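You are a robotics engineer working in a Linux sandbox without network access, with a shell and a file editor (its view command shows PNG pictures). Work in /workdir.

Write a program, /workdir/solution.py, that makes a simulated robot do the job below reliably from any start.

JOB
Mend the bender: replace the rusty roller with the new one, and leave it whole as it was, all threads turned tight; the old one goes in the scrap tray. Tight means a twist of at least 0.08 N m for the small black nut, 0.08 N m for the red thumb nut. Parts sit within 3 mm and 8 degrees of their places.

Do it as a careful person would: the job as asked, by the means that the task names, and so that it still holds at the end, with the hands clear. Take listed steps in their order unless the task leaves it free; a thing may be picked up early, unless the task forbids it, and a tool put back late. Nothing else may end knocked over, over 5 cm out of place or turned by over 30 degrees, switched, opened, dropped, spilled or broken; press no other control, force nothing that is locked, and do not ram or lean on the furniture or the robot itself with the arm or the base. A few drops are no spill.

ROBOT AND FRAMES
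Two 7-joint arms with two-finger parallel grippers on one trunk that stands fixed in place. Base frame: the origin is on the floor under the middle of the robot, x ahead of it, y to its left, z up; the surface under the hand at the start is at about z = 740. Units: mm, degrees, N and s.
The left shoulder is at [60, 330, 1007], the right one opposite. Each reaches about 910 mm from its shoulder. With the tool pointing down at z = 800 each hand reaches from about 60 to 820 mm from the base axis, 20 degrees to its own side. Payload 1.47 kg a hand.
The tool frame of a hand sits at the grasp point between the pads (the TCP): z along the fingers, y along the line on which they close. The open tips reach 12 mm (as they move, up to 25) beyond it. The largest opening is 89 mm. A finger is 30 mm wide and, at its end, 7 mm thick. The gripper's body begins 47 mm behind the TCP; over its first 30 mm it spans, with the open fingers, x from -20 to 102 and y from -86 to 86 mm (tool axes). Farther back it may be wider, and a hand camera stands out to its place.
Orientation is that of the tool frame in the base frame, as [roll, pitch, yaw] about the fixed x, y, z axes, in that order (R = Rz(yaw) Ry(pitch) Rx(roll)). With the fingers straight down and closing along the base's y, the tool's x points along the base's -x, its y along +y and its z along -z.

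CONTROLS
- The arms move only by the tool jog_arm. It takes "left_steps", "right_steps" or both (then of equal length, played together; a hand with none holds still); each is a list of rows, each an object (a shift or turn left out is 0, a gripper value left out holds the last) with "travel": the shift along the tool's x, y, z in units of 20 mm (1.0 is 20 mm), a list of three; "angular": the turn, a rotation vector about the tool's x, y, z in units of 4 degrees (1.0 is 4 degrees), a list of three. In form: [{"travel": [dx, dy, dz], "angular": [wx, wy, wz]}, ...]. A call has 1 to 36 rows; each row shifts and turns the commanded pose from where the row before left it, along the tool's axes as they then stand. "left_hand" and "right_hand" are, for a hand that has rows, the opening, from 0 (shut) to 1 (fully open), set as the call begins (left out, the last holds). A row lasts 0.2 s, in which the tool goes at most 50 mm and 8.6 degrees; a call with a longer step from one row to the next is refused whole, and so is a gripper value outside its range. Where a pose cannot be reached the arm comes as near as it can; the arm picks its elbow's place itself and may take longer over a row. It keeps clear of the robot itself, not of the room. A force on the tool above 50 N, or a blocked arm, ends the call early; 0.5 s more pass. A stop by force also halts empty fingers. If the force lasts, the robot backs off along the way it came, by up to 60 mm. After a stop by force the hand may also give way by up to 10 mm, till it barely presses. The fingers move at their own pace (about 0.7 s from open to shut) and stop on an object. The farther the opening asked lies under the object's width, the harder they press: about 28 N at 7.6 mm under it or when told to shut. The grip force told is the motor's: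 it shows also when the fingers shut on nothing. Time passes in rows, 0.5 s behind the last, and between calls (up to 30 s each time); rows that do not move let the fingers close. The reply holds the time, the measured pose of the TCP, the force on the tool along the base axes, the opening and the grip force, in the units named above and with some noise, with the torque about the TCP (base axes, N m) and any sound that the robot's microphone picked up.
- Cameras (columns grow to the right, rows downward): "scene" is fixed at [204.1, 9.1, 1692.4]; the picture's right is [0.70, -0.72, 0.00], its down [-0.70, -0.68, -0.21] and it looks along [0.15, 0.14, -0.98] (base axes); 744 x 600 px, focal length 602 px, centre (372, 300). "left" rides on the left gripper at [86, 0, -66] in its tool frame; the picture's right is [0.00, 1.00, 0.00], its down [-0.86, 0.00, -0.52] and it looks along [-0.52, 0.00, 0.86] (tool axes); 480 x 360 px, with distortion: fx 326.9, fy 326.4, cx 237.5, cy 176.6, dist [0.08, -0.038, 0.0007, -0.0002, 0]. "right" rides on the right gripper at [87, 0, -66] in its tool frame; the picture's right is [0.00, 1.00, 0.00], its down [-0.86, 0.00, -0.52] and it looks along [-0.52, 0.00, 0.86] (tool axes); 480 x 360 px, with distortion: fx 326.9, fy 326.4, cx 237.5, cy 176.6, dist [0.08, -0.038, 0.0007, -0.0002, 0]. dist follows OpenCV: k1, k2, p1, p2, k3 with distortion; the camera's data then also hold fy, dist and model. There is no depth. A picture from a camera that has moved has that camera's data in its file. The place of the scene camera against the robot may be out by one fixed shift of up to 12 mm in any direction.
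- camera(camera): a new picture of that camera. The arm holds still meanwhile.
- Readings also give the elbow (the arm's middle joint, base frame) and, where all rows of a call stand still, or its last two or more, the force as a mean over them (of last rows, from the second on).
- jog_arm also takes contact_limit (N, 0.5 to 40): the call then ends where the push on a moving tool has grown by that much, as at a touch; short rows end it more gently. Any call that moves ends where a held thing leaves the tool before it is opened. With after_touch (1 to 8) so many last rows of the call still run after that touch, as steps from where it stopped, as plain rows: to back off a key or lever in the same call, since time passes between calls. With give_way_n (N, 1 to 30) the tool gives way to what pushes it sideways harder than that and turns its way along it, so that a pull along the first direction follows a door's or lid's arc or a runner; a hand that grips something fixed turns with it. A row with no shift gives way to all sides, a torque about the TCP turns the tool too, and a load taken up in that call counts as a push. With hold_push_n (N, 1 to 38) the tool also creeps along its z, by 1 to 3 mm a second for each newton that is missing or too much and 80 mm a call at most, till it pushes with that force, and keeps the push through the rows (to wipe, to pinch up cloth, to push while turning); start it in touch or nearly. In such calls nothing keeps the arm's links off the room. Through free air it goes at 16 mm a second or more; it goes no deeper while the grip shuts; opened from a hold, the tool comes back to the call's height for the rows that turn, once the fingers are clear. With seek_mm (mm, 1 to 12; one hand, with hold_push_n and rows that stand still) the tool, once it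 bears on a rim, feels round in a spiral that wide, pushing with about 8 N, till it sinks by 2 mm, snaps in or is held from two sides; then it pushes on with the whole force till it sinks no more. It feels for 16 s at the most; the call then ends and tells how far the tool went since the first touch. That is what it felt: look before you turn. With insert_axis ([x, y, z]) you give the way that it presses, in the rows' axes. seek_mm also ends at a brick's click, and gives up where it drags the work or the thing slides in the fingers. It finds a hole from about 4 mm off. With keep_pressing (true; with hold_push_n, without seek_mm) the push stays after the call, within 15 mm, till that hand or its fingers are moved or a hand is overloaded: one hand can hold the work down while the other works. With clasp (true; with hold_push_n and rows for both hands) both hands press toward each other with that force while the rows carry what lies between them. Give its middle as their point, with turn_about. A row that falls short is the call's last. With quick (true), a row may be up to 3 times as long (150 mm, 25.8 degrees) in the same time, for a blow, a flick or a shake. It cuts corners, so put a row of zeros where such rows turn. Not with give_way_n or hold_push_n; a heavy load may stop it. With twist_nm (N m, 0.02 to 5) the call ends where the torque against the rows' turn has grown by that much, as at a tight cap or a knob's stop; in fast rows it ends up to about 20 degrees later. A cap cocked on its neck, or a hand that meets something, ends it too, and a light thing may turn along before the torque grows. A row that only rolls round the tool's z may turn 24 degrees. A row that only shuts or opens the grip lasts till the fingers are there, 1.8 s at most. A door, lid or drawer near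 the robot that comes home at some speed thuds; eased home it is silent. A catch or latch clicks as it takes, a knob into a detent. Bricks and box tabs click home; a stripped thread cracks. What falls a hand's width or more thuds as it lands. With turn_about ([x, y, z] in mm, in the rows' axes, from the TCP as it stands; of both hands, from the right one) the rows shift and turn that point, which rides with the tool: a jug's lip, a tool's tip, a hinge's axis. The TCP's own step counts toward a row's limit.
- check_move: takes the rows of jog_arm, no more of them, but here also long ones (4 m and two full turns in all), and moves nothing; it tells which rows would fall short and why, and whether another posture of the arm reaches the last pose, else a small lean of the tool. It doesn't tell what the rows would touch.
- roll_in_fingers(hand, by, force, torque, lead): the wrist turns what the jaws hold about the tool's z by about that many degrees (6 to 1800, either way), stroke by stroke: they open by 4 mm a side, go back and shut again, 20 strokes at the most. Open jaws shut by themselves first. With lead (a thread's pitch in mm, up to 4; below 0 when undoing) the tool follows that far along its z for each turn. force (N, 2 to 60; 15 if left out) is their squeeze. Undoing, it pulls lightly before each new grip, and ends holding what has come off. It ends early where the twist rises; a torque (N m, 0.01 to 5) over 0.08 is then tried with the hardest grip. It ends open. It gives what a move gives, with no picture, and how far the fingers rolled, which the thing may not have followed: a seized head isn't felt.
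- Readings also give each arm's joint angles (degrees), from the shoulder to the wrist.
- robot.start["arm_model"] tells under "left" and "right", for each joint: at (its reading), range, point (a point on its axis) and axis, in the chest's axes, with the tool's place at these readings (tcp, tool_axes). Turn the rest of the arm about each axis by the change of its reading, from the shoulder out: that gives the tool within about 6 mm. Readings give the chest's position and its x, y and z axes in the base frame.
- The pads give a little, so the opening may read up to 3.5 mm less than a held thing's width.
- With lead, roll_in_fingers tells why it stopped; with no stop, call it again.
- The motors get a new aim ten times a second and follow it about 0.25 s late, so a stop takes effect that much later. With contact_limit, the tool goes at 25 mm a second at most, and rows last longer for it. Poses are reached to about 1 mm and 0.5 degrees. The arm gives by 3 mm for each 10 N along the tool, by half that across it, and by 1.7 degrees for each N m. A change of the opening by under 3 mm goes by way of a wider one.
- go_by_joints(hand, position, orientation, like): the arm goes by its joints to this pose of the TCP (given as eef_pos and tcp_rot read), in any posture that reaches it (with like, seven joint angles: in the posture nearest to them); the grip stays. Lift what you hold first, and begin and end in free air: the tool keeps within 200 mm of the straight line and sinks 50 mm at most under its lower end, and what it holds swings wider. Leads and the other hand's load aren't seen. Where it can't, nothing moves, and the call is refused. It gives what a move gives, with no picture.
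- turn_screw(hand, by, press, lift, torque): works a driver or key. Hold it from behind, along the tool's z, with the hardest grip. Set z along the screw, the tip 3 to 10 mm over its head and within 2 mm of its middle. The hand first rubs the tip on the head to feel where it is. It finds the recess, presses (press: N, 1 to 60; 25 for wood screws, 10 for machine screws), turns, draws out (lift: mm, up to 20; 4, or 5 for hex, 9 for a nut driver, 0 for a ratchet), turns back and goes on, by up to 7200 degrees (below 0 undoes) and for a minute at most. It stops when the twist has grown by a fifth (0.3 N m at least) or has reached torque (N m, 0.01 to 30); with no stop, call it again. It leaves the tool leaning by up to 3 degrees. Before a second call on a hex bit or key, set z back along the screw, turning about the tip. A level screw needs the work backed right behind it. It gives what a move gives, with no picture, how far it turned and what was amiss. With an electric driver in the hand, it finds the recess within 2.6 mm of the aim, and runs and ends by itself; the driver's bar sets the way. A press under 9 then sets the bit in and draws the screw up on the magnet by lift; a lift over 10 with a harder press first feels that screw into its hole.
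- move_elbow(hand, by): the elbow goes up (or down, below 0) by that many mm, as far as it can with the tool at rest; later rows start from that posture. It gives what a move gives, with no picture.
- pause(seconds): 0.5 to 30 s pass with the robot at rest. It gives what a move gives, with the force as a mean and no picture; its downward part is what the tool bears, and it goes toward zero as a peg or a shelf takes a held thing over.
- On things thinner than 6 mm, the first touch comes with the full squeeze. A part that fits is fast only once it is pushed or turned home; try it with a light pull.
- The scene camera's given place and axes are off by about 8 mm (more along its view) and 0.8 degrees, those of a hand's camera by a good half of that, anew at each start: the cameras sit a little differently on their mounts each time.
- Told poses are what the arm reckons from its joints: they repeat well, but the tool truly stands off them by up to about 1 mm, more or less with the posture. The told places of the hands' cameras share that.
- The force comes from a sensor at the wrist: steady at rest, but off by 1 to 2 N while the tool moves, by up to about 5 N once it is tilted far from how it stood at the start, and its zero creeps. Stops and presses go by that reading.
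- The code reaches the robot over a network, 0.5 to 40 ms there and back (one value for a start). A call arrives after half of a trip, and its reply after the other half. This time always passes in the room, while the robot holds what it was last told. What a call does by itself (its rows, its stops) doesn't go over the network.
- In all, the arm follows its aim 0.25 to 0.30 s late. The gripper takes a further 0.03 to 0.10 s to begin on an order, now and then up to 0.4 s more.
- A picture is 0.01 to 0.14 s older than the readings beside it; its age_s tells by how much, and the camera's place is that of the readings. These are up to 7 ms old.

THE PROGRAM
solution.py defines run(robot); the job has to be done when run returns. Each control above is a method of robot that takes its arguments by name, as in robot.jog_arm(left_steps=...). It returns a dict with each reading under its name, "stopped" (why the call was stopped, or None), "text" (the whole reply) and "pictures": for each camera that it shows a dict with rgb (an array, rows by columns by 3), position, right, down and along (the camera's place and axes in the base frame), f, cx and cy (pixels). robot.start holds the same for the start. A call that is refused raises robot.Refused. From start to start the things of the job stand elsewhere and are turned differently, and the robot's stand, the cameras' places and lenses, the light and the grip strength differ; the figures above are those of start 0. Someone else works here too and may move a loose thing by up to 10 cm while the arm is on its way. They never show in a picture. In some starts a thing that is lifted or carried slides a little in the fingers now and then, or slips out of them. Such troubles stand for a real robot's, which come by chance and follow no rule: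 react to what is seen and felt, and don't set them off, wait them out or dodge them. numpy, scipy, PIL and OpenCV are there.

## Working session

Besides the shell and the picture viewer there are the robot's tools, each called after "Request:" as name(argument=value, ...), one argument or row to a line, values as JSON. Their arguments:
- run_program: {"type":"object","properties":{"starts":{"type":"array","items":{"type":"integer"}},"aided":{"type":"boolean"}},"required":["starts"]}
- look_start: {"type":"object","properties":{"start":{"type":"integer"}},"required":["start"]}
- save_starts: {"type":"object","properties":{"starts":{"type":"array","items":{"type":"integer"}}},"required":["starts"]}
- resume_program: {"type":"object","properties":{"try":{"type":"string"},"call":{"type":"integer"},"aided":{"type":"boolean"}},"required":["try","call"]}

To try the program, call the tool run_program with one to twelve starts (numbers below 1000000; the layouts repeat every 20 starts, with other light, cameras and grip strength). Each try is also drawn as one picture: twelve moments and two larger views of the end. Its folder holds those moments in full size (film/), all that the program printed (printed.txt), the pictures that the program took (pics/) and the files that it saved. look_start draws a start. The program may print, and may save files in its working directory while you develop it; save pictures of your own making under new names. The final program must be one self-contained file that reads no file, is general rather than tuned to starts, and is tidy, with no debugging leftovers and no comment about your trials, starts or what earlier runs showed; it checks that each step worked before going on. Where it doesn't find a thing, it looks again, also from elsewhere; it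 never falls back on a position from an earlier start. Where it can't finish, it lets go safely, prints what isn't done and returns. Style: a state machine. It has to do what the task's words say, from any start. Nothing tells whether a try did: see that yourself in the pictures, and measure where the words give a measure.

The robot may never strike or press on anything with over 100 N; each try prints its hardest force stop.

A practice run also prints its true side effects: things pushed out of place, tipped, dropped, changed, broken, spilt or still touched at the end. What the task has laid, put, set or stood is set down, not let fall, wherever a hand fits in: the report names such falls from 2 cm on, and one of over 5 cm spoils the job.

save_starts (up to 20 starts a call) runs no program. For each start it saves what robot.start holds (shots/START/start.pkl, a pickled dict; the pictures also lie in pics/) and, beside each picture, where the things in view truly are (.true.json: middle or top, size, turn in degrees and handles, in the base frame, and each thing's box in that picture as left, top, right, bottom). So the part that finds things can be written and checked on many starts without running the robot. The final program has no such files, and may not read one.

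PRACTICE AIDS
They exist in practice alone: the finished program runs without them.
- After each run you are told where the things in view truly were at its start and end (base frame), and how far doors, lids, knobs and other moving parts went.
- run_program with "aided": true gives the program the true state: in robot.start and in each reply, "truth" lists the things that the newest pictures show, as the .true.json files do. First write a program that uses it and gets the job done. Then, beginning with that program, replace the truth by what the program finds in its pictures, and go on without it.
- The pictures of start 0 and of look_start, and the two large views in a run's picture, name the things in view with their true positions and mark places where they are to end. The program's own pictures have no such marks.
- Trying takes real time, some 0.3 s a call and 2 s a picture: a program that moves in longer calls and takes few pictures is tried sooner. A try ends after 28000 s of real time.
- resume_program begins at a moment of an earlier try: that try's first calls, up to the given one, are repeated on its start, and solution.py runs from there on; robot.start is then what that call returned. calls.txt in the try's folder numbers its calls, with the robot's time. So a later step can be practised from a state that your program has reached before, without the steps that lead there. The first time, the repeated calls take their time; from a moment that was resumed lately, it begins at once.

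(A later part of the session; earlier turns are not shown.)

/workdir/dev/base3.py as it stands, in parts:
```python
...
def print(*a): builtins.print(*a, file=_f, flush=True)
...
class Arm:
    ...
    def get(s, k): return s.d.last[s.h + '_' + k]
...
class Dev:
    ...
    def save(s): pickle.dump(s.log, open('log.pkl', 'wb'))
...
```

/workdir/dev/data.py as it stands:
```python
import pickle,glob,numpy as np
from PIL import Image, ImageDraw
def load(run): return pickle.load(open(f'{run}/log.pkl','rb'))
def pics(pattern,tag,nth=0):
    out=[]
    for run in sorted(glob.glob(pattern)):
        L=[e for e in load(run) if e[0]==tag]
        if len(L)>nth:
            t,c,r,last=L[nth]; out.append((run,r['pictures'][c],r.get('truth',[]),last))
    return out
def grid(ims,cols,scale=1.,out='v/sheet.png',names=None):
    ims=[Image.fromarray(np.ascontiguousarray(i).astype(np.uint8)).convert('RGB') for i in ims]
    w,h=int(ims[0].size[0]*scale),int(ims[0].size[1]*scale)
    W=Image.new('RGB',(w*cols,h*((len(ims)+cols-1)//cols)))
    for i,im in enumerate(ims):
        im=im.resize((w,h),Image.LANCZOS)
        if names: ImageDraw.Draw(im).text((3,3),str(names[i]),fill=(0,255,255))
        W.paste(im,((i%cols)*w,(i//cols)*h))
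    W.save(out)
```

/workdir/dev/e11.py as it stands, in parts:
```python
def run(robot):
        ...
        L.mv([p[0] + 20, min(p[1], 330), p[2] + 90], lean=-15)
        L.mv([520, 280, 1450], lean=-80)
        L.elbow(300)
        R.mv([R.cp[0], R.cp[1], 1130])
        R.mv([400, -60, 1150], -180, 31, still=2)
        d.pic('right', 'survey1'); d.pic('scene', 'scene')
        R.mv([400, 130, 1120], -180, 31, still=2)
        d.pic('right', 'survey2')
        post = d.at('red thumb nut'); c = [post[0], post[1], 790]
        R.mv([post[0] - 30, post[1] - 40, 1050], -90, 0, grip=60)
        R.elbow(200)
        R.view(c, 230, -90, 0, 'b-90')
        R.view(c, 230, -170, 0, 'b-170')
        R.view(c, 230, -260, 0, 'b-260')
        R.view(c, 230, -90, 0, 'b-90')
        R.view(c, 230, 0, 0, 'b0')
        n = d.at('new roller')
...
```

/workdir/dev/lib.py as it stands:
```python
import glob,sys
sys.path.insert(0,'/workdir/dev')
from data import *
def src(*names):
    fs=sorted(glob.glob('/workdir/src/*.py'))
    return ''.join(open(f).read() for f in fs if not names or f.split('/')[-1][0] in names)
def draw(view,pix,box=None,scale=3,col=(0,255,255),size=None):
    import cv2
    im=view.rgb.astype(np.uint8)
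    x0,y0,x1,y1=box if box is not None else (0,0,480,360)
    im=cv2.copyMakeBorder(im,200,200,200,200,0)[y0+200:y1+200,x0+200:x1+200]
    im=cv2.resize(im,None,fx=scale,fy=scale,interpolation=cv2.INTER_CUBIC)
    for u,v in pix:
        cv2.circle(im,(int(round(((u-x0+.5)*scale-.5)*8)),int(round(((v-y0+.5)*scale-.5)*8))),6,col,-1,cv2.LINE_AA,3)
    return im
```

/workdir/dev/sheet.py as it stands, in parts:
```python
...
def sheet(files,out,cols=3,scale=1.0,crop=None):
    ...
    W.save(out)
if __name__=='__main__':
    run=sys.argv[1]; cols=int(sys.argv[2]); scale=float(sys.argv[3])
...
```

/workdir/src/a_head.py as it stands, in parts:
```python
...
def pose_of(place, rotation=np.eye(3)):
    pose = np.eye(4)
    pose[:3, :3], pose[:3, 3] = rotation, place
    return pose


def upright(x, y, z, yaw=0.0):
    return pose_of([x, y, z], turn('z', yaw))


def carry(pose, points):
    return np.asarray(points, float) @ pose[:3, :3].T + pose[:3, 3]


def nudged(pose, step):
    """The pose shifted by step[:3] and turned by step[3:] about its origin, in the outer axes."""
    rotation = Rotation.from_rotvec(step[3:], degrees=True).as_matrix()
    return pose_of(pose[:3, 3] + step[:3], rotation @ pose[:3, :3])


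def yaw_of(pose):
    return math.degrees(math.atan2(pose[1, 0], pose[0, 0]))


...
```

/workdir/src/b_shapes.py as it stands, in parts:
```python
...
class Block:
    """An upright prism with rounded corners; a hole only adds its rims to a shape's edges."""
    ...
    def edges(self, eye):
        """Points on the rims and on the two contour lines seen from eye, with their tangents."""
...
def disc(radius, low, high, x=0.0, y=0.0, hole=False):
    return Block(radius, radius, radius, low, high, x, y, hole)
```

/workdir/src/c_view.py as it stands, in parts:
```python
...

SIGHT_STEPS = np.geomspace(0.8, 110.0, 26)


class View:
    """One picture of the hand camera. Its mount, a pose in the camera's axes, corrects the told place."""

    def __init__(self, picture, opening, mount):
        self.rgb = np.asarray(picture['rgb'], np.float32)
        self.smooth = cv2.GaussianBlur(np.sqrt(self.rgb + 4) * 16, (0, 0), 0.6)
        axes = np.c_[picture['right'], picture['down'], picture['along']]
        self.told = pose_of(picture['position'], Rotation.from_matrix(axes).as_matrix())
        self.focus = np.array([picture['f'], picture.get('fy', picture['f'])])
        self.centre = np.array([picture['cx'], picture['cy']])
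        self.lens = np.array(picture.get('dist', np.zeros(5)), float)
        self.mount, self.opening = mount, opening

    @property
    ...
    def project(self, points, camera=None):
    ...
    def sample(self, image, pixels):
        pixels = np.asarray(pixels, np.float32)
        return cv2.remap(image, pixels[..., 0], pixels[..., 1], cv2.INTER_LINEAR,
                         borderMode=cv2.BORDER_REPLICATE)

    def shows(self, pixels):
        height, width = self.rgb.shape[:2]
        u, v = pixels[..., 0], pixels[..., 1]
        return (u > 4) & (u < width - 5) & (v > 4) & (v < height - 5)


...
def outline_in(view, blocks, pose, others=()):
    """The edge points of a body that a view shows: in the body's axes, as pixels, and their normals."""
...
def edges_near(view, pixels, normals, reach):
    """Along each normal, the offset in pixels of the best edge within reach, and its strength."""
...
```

View /workdir/v/sheet.png

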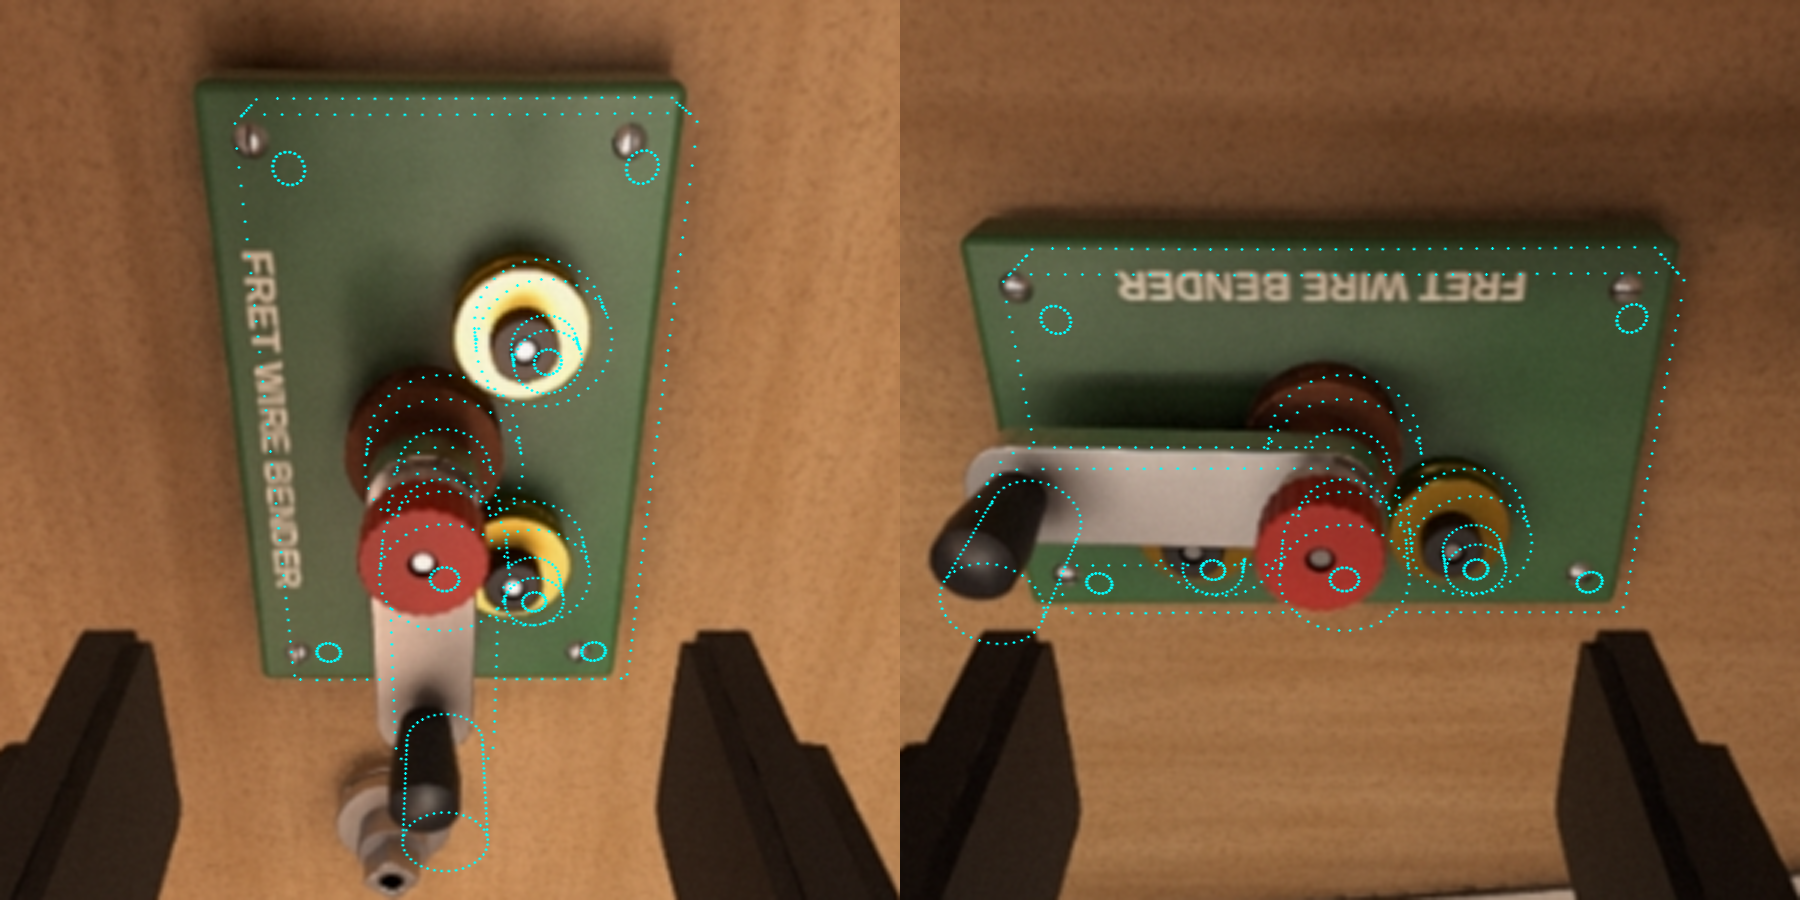

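```bash
cd /workdir; cat > dev/dims.py <<'E'
from lib import *
exec(src('a','b','c'))
np.set_printoptions(precision=2,suppress=True,linewidth=200)
def shift_search(v,B,pose,r=16):
    L,pix,n=outline_in(v,B,pose)
    gx=cv2.Sobel(v.smooth,-1,1,0,ksize=3)/8; gy=cv2.Sobel(v.smooth,-1,0,1,ksize=3)/8
    d=np.stack(np.meshgrid(np.arange(-r,r+1),np.arange(-r,r+1)),-1).reshape(-1,2)
    P=pix[None]+d[:,None]
    g=np.linalg.norm(v.sample(gx,P)*n[:,0,None]+v.sample(gy,P)*n[:,1,None],axis=2)
    s=np.minimum(g,12).mean(1)
    return d[s.argmax()]
def calib(views,B,pose,others=(),reaches=(6,4,3,2,2),mount=None):
    if mount is None:
        d=shift_search(views[0],B,pose)
        mount=pose_of([-d[0]*230/327,-d[1]*230/327,0])
    for reach in reaches:
        for v in views: v.mount=mount
        C=[]
        for v in views:
            L,pix,n=outline_in(v,B,pose,others); off,st=edges_near(v,pix,n,reach)
            C.append((v,L,pix+n*off[:,None],n,np.minimum(st/15,1)))
        def res(x):
            m=nudged(mount,x[:6]); p=nudged(pose,np.r_[x[6:8],0,0,0,x[8]])
            return np.concatenate([((v.project(carry(p,L),v.told@m)-t)*n).sum(1)*w for v,L,t,n,w in C]+[m[:3,3]/20])
        x=least_squares(res,np.zeros(9),loss='cauchy',f_scale=reach/6).x
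        mount=nudged(mount,x[:6]); pose=nudged(pose,np.r_[x[6:8],0,0,0,x[8]])
    for v in views: v.mount=mount
    return mount,pose
def bviews(run):
    return [View(r['pictures'][c],60,np.eye(4)) for t,c,r,l in load(run) if t in('b-90','b-170','b-260','b0')]
def post(run):
    for t,c,r,l in load(run):
        for q in r.get('truth',[]):
            if q['name']=='red thumb nut': return q['centre'][:2]
if __name__=='__main__':
    B=[]
    for y in(-33,33): B+=[disc(15.5,20,34,23,y),disc(7.5,35,44,23,y),disc(3,44,44,23,y,True)]
    B+=[disc(19.5,20,34),disc(11.5,34,46),Block(13,48,13,46,56,0,-35),disc(10.5,56.5,66.5),disc(13.5,67,80),disc(3,80,80,hole=True)]
    ims=[]
    for run in ['runs/014_start0','runs/014_start11']:
        V=bviews(run); x,y=post(run)
        m,p=calib(V,B,upright(x,y,740))
        print(run,m[:3,3],Rotation.from_matrix(m[:3,:3]).as_rotvec(degrees=True),p[:3,3],yaw_of(p))
        for v in (V[0],V[-1]):
            X,Y=np.meshgrid(np.arange(70,-60,-.25),np.arange(100,-100,-.25),indexing='ij')
            im=v.sample(v.rgb,v.project(carry(p,np.stack([X,Y,X*0+20],-1)))).astype(np.uint8)
            im[::40,::2]=(0,255,255); im[::2,::40]=(0,255,255)
            ims.append(im)
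    grid(ims,2)
E
cd dev; python3 - <<'E'
import os; os.chdir('/workdir')
import sys; sys.path.insert(0,'dev')
exec(open('dev/dims.py').read())
E
```

```text
runs/014_start0 [ 0.68  2.5  -1.75] [-0.19  0.92 -0.98] [402.48  69.25 740.  ] 0.9228536345303624
runs/014_start11 [18.67  0.15 -3.8 ] [-0.57 -2.96  6.57] [353.45  20.65 740.  ] -7.374418645613607
```

View /workdir/v/sheet.png

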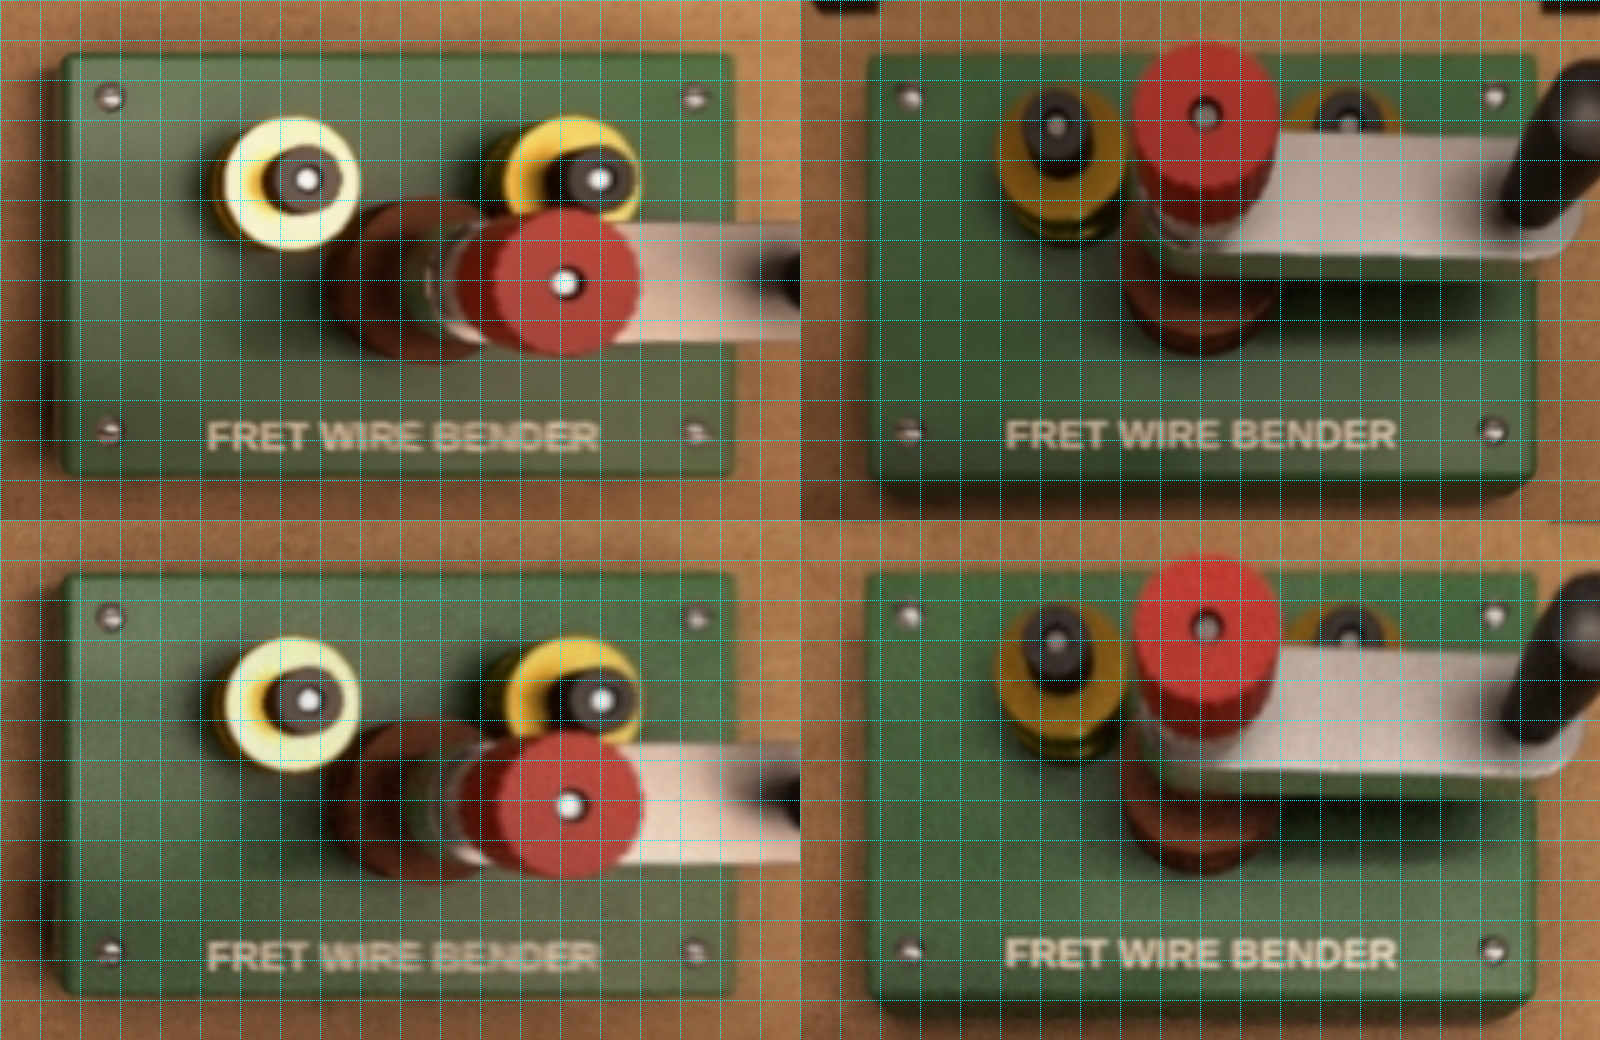

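```bash
cd /workdir; python3 - <<'E'
s=open('src/c_view.py').read()
s=s.replace("""    def __init__(self, picture, opening, mount):""","""    def __init__(self, picture, hand, opening, mount):""")
s=s.replace("""        self.mount, self.opening = mount, opening
""","""        self.hand, self.mount = hand, mount
        self.clear = np.zeros(self.rgb.shape[:2], np.uint8)
        self.clear[4:-4, 4:-4] = 1
        for side in (-1, 1):
            for hull in FINGER_HULLS:
                corners = (hull + [0, opening / 2, tip_reach(opening)]) * [1, side, 1]
                corners = self.project(carry(hand, np.vstack([corners, corners * [-1, 1, 1]])))
                cv2.fillConvexPoly(self.clear, cv2.convexHull(corners.round().astype(np.int32)), 0)
""")
s=s.replace("""        height, width = self.rgb.shape[:2]
        u, v = pixels[..., 0], pixels[..., 1]
        return (u > 4) & (u < width - 5) & (v > 4) & (v < height - 5)
""","""        height, width = self.clear.shape
        u, v = np.moveaxis(pixels.round().astype(int), -1, 0)
        return self.clear[np.clip(v, 0, height - 1), np.clip(u, 0, width - 1)] > 0
""")
s=s.replace("""SIGHT_STEPS = np.geomspace(0.8, 110.0, 26)
""","""SIGHT_STEPS = np.geomspace(0.8, 110.0, 26)
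FINGER_HULLS = np.array([[[9, -0.7, 1], [9, 8, 1], [16, -0.7, -40], [16, 15, -40]],
                         [[16, -0.7, -28], [16, 21, -28], [20, 4, -75], [20, 45, -75]]])


def tip_reach(opening):
    \"\"\"How far the fingertips stand beyond the TCP.\"\"\"
    return float(np.interp(opening, [0, 20, 40, 60, 75, 89], [24.2, 25.0, 23.7, 20.8, 17.0, 11.8]))
""")
open('src/c_view.py','w').write(s)
s=open('dev/dims.py').read()
s=s[:s.index("def bviews")]+'''
def mkview(e,mount=np.eye(4)):
    t,c,r,l=e
    hand=pose_of(l['right_eef_pos'],Rotation.from_euler('xyz',l['right_tcp_rot'],degrees=True).as_matrix())
    v=View(r['pictures'][c],hand,l['right_opening'],mount); v.tag=t; v.truth={q['name']:q for q in r.get('truth',[])}
    return v
def post(run):
    for t,c,r,l in load(run):
        for q in r.get('truth',[]):
            if q['name']=='red thumb nut': return q['centre'][:2]
def bender():
    B=[Block(52.6,83.6,3,0,19,3.5,0)]
    for y in(-33,33): B+=[disc(15.5,20,34,23,y),disc(7.5,35,44,23,y),disc(3,44,44,23,y,True)]
    for x in(-38,45.5):
        for y in(-73,73): B+=[disc(3.5,20.5,20.5,x,y,True)]
    return B+[disc(19.5,20,34),disc(11.5,34,46),disc(10.5,56.5,66.5),disc(13.5,67,80),disc(3,80,80,hole=True)]
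CRANK=[Block(13,48,13,44,54,0,-35),disc(8,54,86,0,-70)]
'''
s=s.replace("+[m[:3,3]/20])","+[m[:3,3]/10,Rotation.from_matrix(m[:3,:3]).as_rotvec(degrees=True)])")
open('dev/dims.py','w').write(s)
E
cat > dev/t1.py <<'E'
exec(open('dev/dims.py').read())
B=bender(); M={}
for run in sorted(glob.glob('runs/014*')):
    E=[e for e in load(run) if e[1]=='right']; x,y=post(run); p=upright(x,y,740); O=[(CRANK,p)]
    V=[mkview(e) for e in E if e[0] in('b-90','b-170','b-260','b0')]
    m,p=calib(V,B,p,O)
    V=[mkview(e,m) for e in E if e[0] in('b-90','b-170','b-260','b0','survey1','survey2','new','left','tray')]
    V=[v for v in V if len(outline_in(v,B,p,O)[0])>150]
    m,p=calib(V,B,p,O,mount=m)
    print(run,len(V),m[:3,3],Rotation.from_matrix(m[:3,:3]).as_rotvec(degrees=True),p[:3,3]-[x,y,740],round(yaw_of(p),2))
    M[run]=(m,p)
pickle.dump(M,open('dev/m014.pkl','wb'))
run='runs/014_start11'; m,p=M[run]; ims=[]
for e in load(run):
    if e[0] in('b0','new nearer','lifted','survey1'):
        v=mkview(e,m); im=draw(v,outline_in(v,B,p,[(CRANK,p)])[1],scale=2)
        c=cv2.resize(v.clear,None,fx=2,fy=2,interpolation=cv2.INTER_NEAREST); im[cv2.morphologyEx(c,cv2.MORPH_GRADIENT,np.ones((2,2)))>0]=(255,0,255)
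        ims.append(im)
grid(ims,2,0.85)
E
time PYTHONPATH=dev python3 dev/t1.py
```

```text
Traceback (most recent call last):
  File "/workdir/dev/t1.py", line 1, in <module>
    exec(open('dev/dims.py').read())
    ~~~~^^^^^^^^^^^^^^^^^^^^^^^^^^^^
  File "<string>", line 2, in <module>
  File "<string>", line 9, in <module>
ModuleNotFoundError: No module named 'cv2'

real	0m0.103s
user	0m0.161s
sys	0m0.007s
```

View /workdir/v/sheet.png

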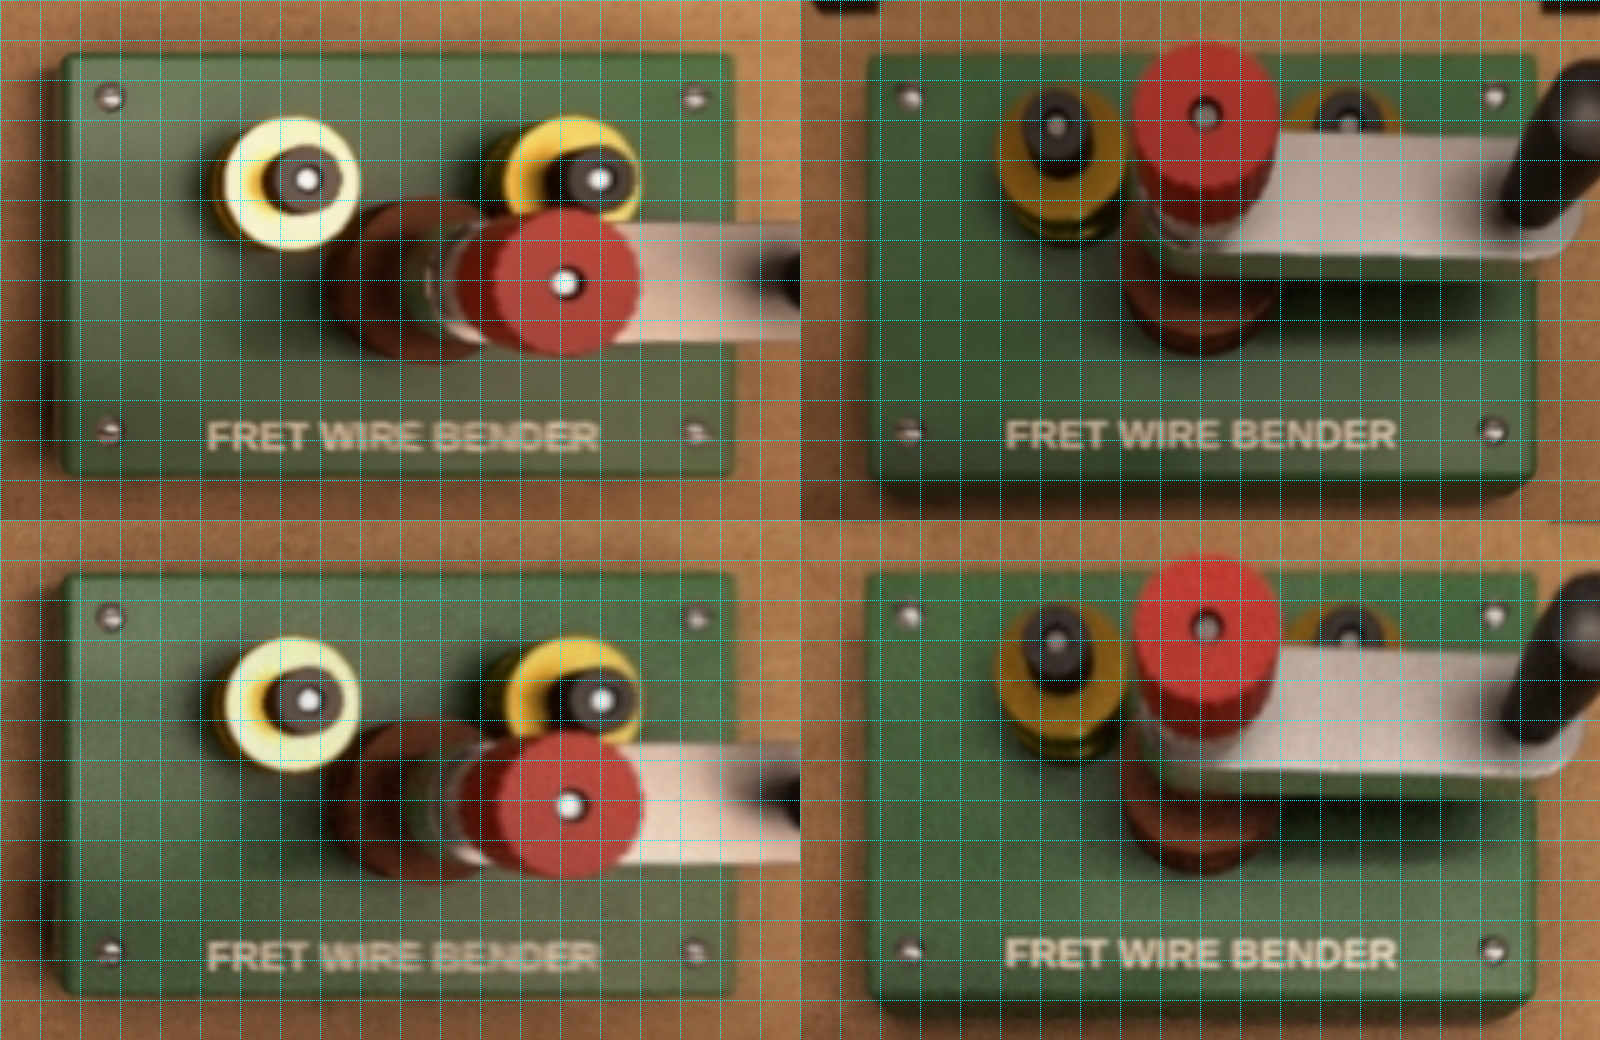

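```bash
cd /workdir; time python3 dev/t1.py && python3 -c "
from PIL import Image; im=Image.open('v/sheet.png'); im.resize((im.width*3//4,im.height*3//4),Image.LANCZOS).save('v/sheet.png')"
```

```text
runs/014_start0 9 [ 2.37  4.12 -0.99] [ 0.24  0.5  -0.23] [-0.54 -0.82  0.  ] 0.21
runs/014_start1 9 [-0.87  3.92 -4.13] [ 0.15 -0.16 -0.08] [ 0.89 -0.    0.  ] 0.33
runs/014_start11 9 [58.68 13.51  4.07] [ -0.36 -13.43  24.29] [0.45 0.53 0.  ] -27.85
runs/014_start13 9 [1.82 6.39 6.63] [0.2  0.04 0.05] [-0.83 -0.14  0.  ] -0.0
runs/014_start15 7 [3.73 1.64 0.68] [-0.18  0.29 -0.07] [0.27 2.14 0.  ] 0.52
runs/014_start2 8 [31.93  4.71 -2.02] [ 0.47 -7.44 13.53] [-0.18  1.07  0.  ] -15.67
runs/014_start3 7 [-20.59   0.75   4.76] [-0.38  5.43 -8.47] [ 0.4  -0.35  0.  ] 9.99
runs/014_start4 9 [2.53 0.81 2.58] [-0.05 -0.23  0.07] [ 0.57 -0.41  0.  ] -0.19
runs/014_start6 8 [ 3.33 -3.05 -9.78] [ 0.1  -0.07 -0.09] [ 0.47 -0.18  0.  ] -0.07
runs/014_start8 9 [13.3   1.61  0.69] [ 0.15 -4.23  7.03] [ 0.54 -0.5   0.  ] -8.1
real	0m25.702s
user	0m40.398s
sys	0m0.391s
```

View /workdir/v/sheet.png

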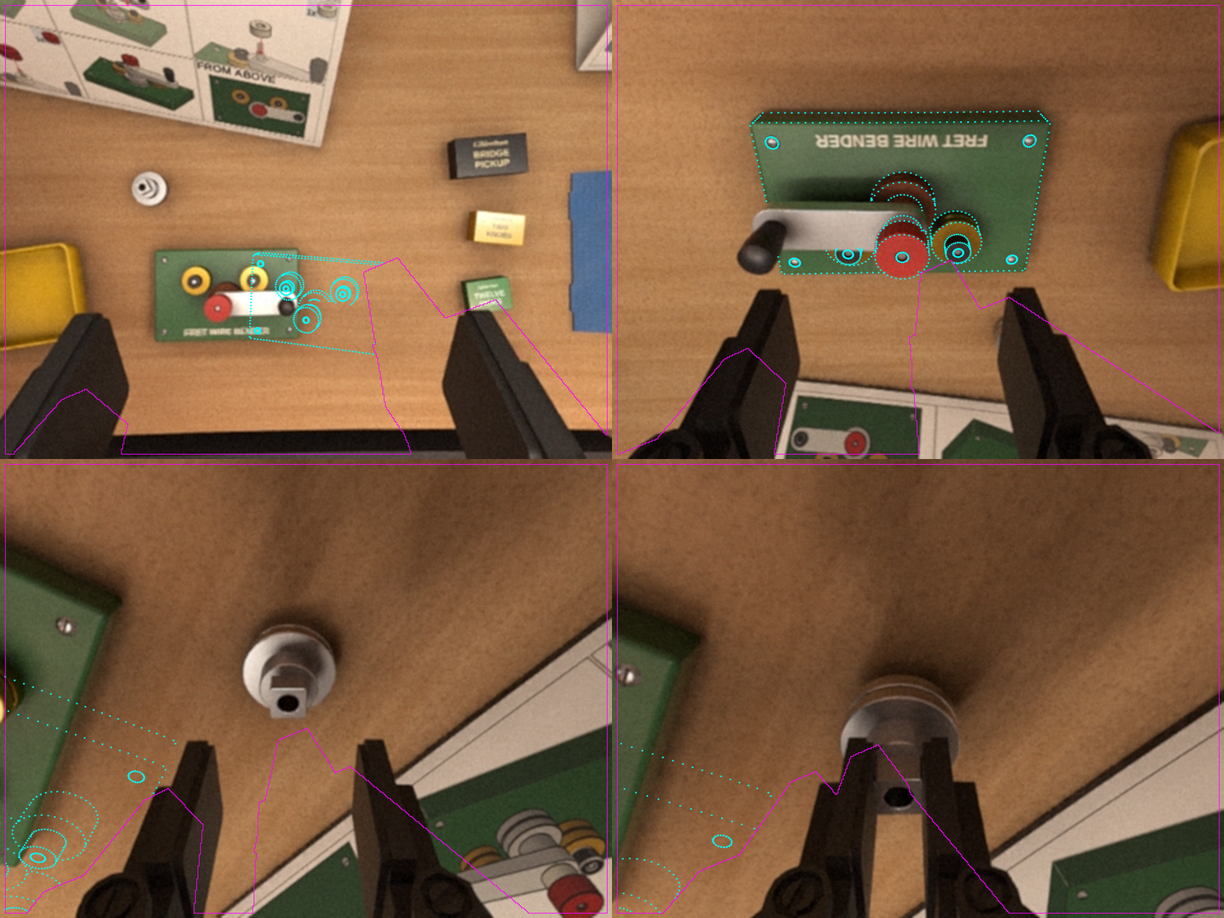

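```bash
cd /workdir; cat > src/d_fit.py <<'E'

MOUNT_SLACK = np.array([5.0, 5.0, 5.0, 0.4, 0.4, 0.4])
ARM_SLACK = 0.35
CLEAR_EDGE = 7.0


def fit(views, blocks, pose, slack, others=(), reaches=(4, 2.5, 1.5), calibrate=False):
    """Move a body till its outline lies on the edges in the views.

    slack tells how far each of its six freedoms may plausibly be off, 0 holding it fast.
    With calibrate the camera's mount is solved for too, and set in the views.
    Returns the pose and the share of the outline that lies on an edge.
    """
    count = len(views)
    spread = np.r_[slack, MOUNT_SLACK * calibrate, np.full(3 * count, ARM_SLACK * (count > 1))]
    free = np.flatnonzero(spread)
    state = np.zeros(len(spread))
    state[6:12] = np.r_[views[0].mount[:3, 3],
                        Rotation.from_matrix(views[0].mount[:3, :3]).as_rotvec(degrees=True)]

    def placed(state, index):
        return nudged(pose, state[:6] + np.r_[state[12 + 3 * index:15 + 3 * index], 0, 0, 0])

    def misses(state, index, local, targets, normals):
        camera = views[index].told @ nudged(np.eye(4), state[6:12])
        pixels = views[index].project(carry(placed(state, index), local), camera)
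        return ((pixels - targets) * normals).sum(1)

    hits = []
    for reach in reaches:
        matches = []
        for index, view in enumerate(views):
            local, pixels, normals = outline_in(view, blocks, placed(state, index), others)
            if len(local):
                offset, strength = edges_near(view, pixels, normals, reach)
                matches.append(((index, local, pixels + normals * offset[:, None], normals), strength))
        for _ in range(3):
            stiffness = np.diag(spread[free] ** -2.0)
            pull = -stiffness @ state[free]
            hits = []
            for match, strength in matches:
                miss = misses(state, *match)
                slopes = np.zeros((len(miss), len(free)))
                for column, entry in enumerate(free):
                    if entry < 12 or (entry - 12) // 3 == match[0]:
                        moved = state + 0.01 * (np.arange(len(state)) == entry)
                        slopes[:, column] = (misses(moved, *match) - miss) / 0.01
                weight = np.minimum(strength / 20, 1) ** 2 / (1 + (3 * miss / reach) ** 2)
                stiffness += slopes.T @ (slopes * weight[:, None])
                pull -= slopes.T @ (miss * weight)
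                hits.extend((np.abs(miss) < 0.8) & (strength > CLEAR_EDGE))
            state[free] += np.linalg.solve(stiffness, pull)
        if calibrate:
            for view in views:
                view.mount = nudged(np.eye(4), state[6:12])
    return nudged(pose, state[:6]), float(np.sum(hits)) / max(len(hits), 30)


def best_shift(view, pixels, normals, radius):
    """The shift in pixels that lays an outline best on the picture's edges, and how well it then lies."""
    if len(pixels) < 12:
        return np.zeros(2), 0.0
    every = max(1, len(pixels) // 160)
    pixels, normals = pixels[::every], normals[::every]
    steps = np.arange(-radius, radius + 1.0)
    shifts = np.stack(np.meshgrid(steps, steps), -1).reshape(-1, 2)
    at = pixels + shifts[:, None]
    slope = np.linalg.norm(view.sample(view.smooth, at + normals) - view.sample(view.smooth, at - normals), axis=2)
    merit = (slope / (slope + 25)).mean(1)
    return shifts[merit.argmax()], float(merit.max())

E
python3 - <<'E'
s=open('/workdir/dev/dims.py').read()
s=s[:s.index('def shift_search')].replace("src('a','b','c')","src('a','b','c','d')")+s[s.index('def mkview'):]
s+='''
def calib(V,B,p,O):
    L,pix,n=outline_in(V[0],B,p,O); d,_=best_shift(V[0],pix,n,20)
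    for v in V: v.mount=pose_of([-d[0]*230/327,-d[1]*230/327,0])
    p,q=fit(V,B,p,[5,5,0,0,0,3],O,(8,6,4,3,2,1.5),True)
    return V[0].mount,p,q
def rv(m): return Rotation.from_matrix(m[:3,:3]).as_rotvec(degrees=True)
def showmask(v,im,scale):
    c=cv2.resize(v.clear,None,fx=scale,fy=scale,interpolation=cv2.INTER_NEAREST); im[cv2.morphologyEx(c,cv2.MORPH_GRADIENT,np.ones((2,2)))>0]=(255,0,255); return im
'''
open('/workdir/dev/dims.py','w').write(s)
E
cat > dev/t1.py <<'E'
exec(open('dev/dims.py').read())
B=bender(); M={}
for run in sorted(glob.glob('runs/014*')):
    E=[e for e in load(run) if e[1]=='right']; x,y=post(run); p=upright(x,y,740); O=[(CRANK,p)]
    V=[mkview(e) for e in E if e[0] in('b-90','b-170','b-260','b0')]
    m,p,q=calib(V,B,p,O)
    a=f'{m[:3,3]} {rv(m)} {p[:2,3]-[x,y]} {yaw_of(p):.2f} {q:.2f}'
    V=[mkview(e,m) for e in E if e[0] in('b-90','b-170','b-260','b0','survey1','survey2','new','left','tray')]
    V=[v for v in V if len(outline_in(v,B,p,O)[0])>150]
    p,q=fit(V,B,p,[5,5,0,0,0,3],O,(4,3,2,1.5),True); m=V[0].mount
    print(run[-7:],a,'|',len(V),f'{m[:3,3]} {rv(m)} {p[:2,3]-[x,y]} {yaw_of(p):.2f} {q:.2f}')
    M[run]=(m,p)
pickle.dump(M,open('dev/m014.pkl','wb'))
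run='runs/014_start11'; m,p=M[run]; ims=[]
for e in load(run):
    if e[0] in('b0','new nearer','lifted','survey1'):
        v=mkview(e,m); ims.append(showmask(v,draw(v,outline_in(v,B,p,[(CRANK,p)])[1],scale=2),2))
grid(ims,2,0.65)
E
time python3 dev/t1.py
```

```text
_start0 [ 2.52  3.8  -1.12] [0.17 0.46 0.22] [-0.53 -0.61] -0.24 0.64 | 9 [ 2.14  4.12 -1.29] [ 0.25  0.56 -0.2 ] [-0.43 -0.81] 0.14 0.66
_start1 [-1.24  3.34 -2.43] [ 0.01 -0.07 -0.01] [0.68 0.22] 0.17 0.65 | 9 [-0.71  3.41 -2.98] [ 0.06 -0.22 -0.01] [0.83 0.4 ] 0.22 0.65
start11 [ 3.44  0.23 -3.53] [-0.16  0.79  0.43] [0.45 0.67] -0.10 0.62 | 9 [ 3.58  0.85 -4.56] [-0.05  0.76  0.32] [0.5  0.76] 0.00 0.64
start13 [0.4  5.55 6.22] [-0.01  0.39  0.22] [-0.75 -0.23] 0.07 0.61 | 9 [1.48 5.67 6.64] [0.04 0.12 0.25] [-0.93 -0.23] -0.14 0.65
start15 [ 5.78  3.4  -1.01] [ 0.06 -0.25 -0.23] [0.4  1.34] 0.52 0.49 | 7 [ 4.14  2.09 -0.79] [-0.11  0.2   0.02] [0.48 2.14] 0.47 0.57
_start2 [-0.05  0.67 -4.41] [0.48 0.47 0.3 ] [-0.28  1.05] -0.08 0.66 | 9 [-0.48  1.14 -5.04] [0.64 0.55 0.02] [-0.35  0.94] 0.18 0.69
_start3 [-0.35 -0.29  3.28] [-0.27  0.28  0.17] [ 0.39 -0.18] 0.04 0.69 | 7 [-0.22 -0.14  3.38] [-0.25  0.24  0.08] [ 0.42 -0.24] 0.04 0.70
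_start4 [1.17 0.91 3.07] [-0.01  0.09  0.03] [ 0.55 -0.37] 0.02 0.65 | 9 [2.15 0.94 2.91] [-0.01 -0.14  0.08] [ 0.71 -0.55] -0.15 0.66
_start6 [ 1.84 -4.33 -9.33] [-0.2   0.29  0.15] [ 0.43 -0.13] -0.09 0.64 | 8 [ 2.82 -3.8  -9.86] [-0.05  0.03  0.09] [ 0.48 -0.1 ] -0.15 0.65
_start8 [-2.77  0.69 -0.08] [ 0.07 -0.21 -0.09] [ 0.53 -0.3 ] 0.12 0.65 | 9 [-2.6   1.38 -0.38] [ 0.23 -0.24 -0.16] [ 0.62 -0.36] 0.11 0.68
real	0m23.296s
user	0m27.173s
sys	0m0.171s
```

View /workdir/v/sheet.png

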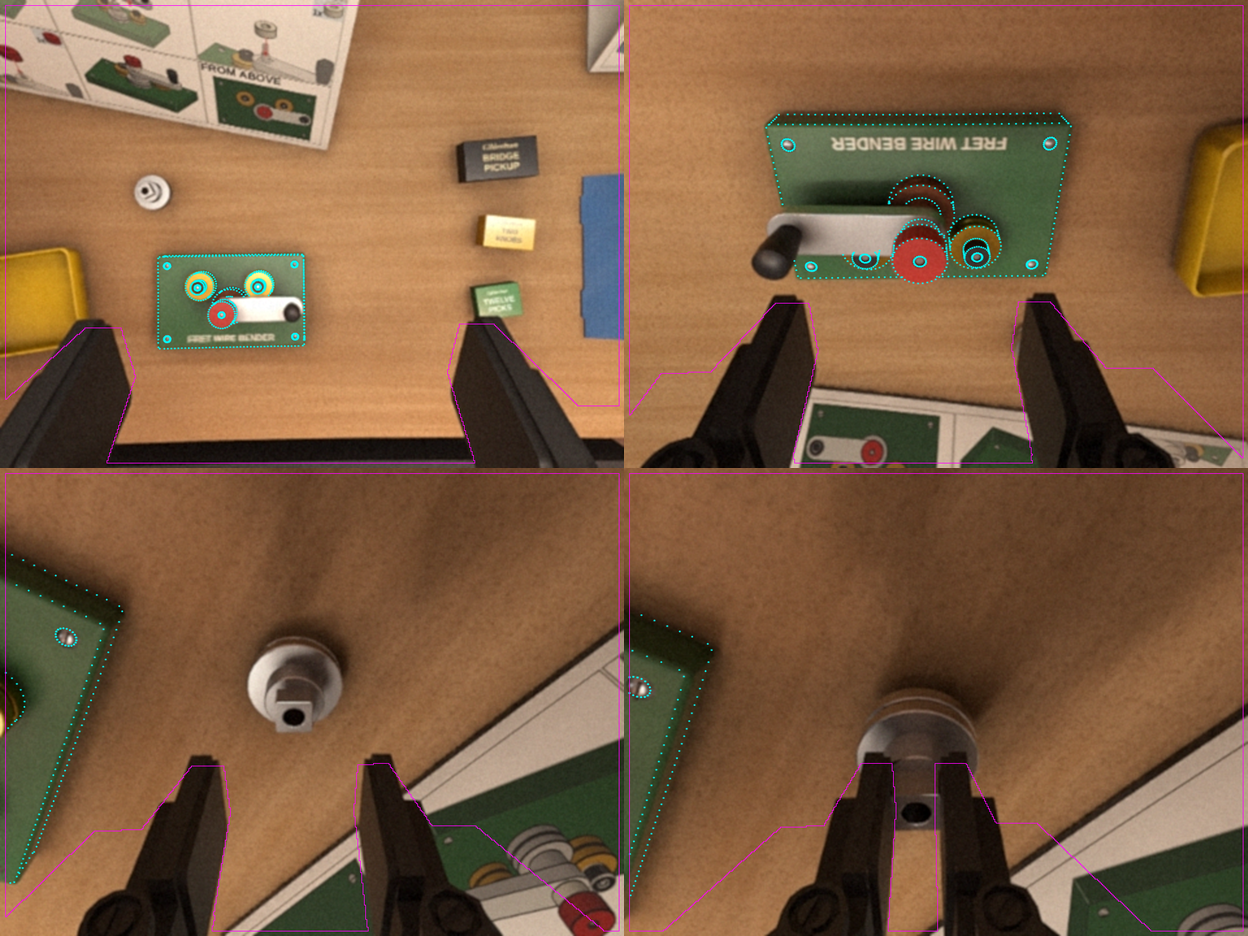

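```bash
cd /workdir; python3 - <<'E'
s=open('src/c_view.py').read()
s=s.replace("""[[[9, -0.7, 1], [9, 8, 1], [16, -0.7, -40], [16, 15, -40]],
                         [[16, -0.7, -28], [16, 21, -28], [20, 4, -75], [20, 45, -75]]]""","""[[[16, -0.5, 1], [16, 8, 1], [16, -0.5, -45], [16, 11, -45]],
                         [[16, 2, -16], [16, 15, -16], [20, 4, -70], [20, 32, -70]]]""")
open('src/c_view.py','w').write(s)
E
cat >> dev/dims.py <<'E'
def allpts(v,B,p):
    eye=carry(np.linalg.inv(p),v.camera[:3,3]); e=[b.edges(eye) for b in B]
    return np.vstack([a for a,b in e])
def fitdims(make,x,obs,sig=0.7,reach=2):
    """obs: list of (view,pose,others)"""
    x=np.array(x,float); B=make(x); Bs=[make(x+1e-3*(np.arange(len(x))==i)) for i in range(len(x))]
    H=np.eye(len(x))/sig**2; g=np.zeros(len(x))
    for v,p,O in obs:
        L,pix,n=outline_in(v,B,p,O)
        if not len(L): continue
        A=allpts(v,B,p); idx=[np.abs(A-l).sum(1).argmin() for l in L]
        off,st=edges_near(v,pix,n,reach); w=np.minimum(st/20,1)**2/(1+(3*off/reach)**2)
        J=np.zeros((len(L),len(x)))
        for i,b in enumerate(Bs):
            A2=allpts(v,b,p)
            if len(A2)==len(A):
                d=A2[idx]-L; d[np.abs(d).max(1)>0.02]=0
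                J[:,i]=((v.project(carry(p,L+d))-pix)*n).sum(1)/1e-3
        H+=J.T@(J*w[:,None]); g+=J.T@(off*w)
    return x+np.linalg.solve(H,g)
E
cat > dev/t2.py <<'E'
exec(open('dev/dims.py').read())
def make(d):
    B=[Block(d[0],d[1],3,d[2],d[3],d[4],0)]
    for y in(-1,1): B+=[disc(d[5],20.3,d[6],d[7],y*d[8]),disc(d[9],35,d[10],d[7],y*d[8]),disc(d[11],d[12],d[12],d[7],y*d[8],True)]
    for x in(d[13],d[14]):
        for y in(-1,1): B+=[disc(d[16],d[17],d[17],x,y*d[15],True)]
    return B+[disc(d[18],20.3,d[19]),disc(11.5,34,46),disc(10.5,56.5,66.5),disc(d[20],d[21],d[22]),disc(d[23],d[22],d[22],hole=True)]
d=np.array([52.6,83.6,0.01,19,3.5, 15.5,34,23,33,7.5,44,3,44,-38,45.5,73,3.5,20.5,19.5,34,13.5,67,80,3])+.013
M=pickle.load(open('dev/m014.pkl','rb')); S={}
for run,(m,p) in M.items():
    V=[mkview(e,m) for e in load(run) if e[1]=='right' and e[0] in('b-90','b-170','b-260','b0','new','left')]
    S[run]=[[v for v in V if len(outline_in(v,make(d),p)[0])>200],p]
for it in range(6):
    obs=[]
    for run,(V,p) in S.items():
        p,q=fit(V,make(d),p,[5,5,0,0,0,3],[(CRANK,p)],(2,),True); S[run][1]=p; M[run]=(V[0].mount,p)
        for v in V: obs.append((v,fit([v],make(d),p,[.4,.4,.4,0,0,0],[(CRANK,p)],(2,))[0],[(CRANK,p)]))
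    for k in range(2): d=fitdims(make,d,obs)
    print(d,q)
pickle.dump(M,open('dev/m014.pkl','wb'))
E
time python3 dev/t2.py; python3 - <<'E'
import sys; sys.path.insert(0,'dev')
from data import *
for run in ['runs/003_start0','runs/006_start0','runs/010_start0']:
    print(run,[(i,e[0]) for i,e in enumerate(load(run))])
E
```

```text
[ 52.59  83.59  -0.28  19.56   3.47  15.69  33.87  22.96  32.91   7.59  43.28   2.44  43.74 -38.03  45.49  73.07   2.9   20.29  19.81  33.34  13.59  67.65  80.03   2.96] 0.6325301204819277
[ 52.56  83.54  -0.84  19.87   3.49  15.73  33.9   22.95  32.91   7.61  43.24   2.11  42.94 -38.29  45.36  72.93   2.41  20.28  19.84  33.31  13.62  67.74  80.07   2.94] 0.6969393878775755
[ 52.56  83.44  -2.36  20.05   3.53  15.75  33.82  22.94  32.94   7.62  43.18   2.1   42.84 -38.39  45.38  72.86   2.21  20.29  19.87  33.31  13.64  67.7   80.01   2.94] 0.7552715654952077
[ 52.57  83.38  -3.05  20.16   3.56  15.76  33.76  22.92  32.95   7.63  43.12   2.11  42.79 -38.41  45.38  72.85   2.14  20.3   19.89  33.31  13.65  67.65  79.95   2.95] 0.7751228226887004
[ 52.63  83.34  -3.15  20.22   3.61  15.76  33.71  22.9   32.96   7.63  43.08   2.11  42.75 -38.42  45.38  72.85   2.12  20.29  19.9   33.29  13.66  67.6   79.88   2.96] 0.781647689216343
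[ 52.75  83.31  -2.88  20.3    3.7   15.77  33.68  22.89  32.97   7.64  43.04   2.11  42.71 -38.43  45.39  72.85   2.11  20.3   19.91  33.27  13.66  67.53  79.8    2.97] 0.7821914751171614
runs/003_start0 [(0, 'new'), (1, 'new top'), (2, 'new side'), (3, 'bender'), (4, 'bender top'), (5, 'bender side'), (6, 'bender -90'), (7, 'bender -90 side'), (8, 'leaflet'), (9, '')]
runs/006_start0 [(0, 'nut held'), (1, 'put'), (2, 'put'), (3, 'post'), (4, 'post side'), (5, 'at spacer'), (6, 'spacer gripped'), (7, 'spacer lifted'), (8, 'put'), (9, 'put'), (10, 'crank'), (11, 'crank top'), (12, 'at crank'), (13, 'crank gripped'), (14, 'crank lifted'), (15, 'put'), (16, 'put'), (17, 'crank top'), (18, 'roller'), (19, 'roller side'), (20, 'roller top'), (21, 'at roller'), (22, 'roller gripped'), (23, 'roller lifted'), (24, 'put'), (25, 'put'), (26, 'post'), (27, 'post side'), (28, 'post top'), (29, '')]
runs/010_start0 [(0, 'crank'), (1, 'crank new'), (2, 'crank new'), (3, 'crank new'), (4, 'crank new'), (5, 'crank new'), (6, 'crank new'), (7, 'crank new'), (8, 'crank new'), (9, 'crank new'), (10, 'crank new'), (11, 'crank new'), (12, 'spacer'), (13, 'crank spacer'), (14, 'crank spacer'), (15, 'crank spacer'), (16, 'crank spacer'), (17, 'crank spacer'), (18, 'crank spacer'), (19, 'red'), (20, 'red'), (21, 'red'), (22, 'red'), (23, 'red'), (24, 'red'), (25, 'red'), (26, 'red')]
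real	1m16.638s
user	1m16.035s
sys	0m0.386s
```

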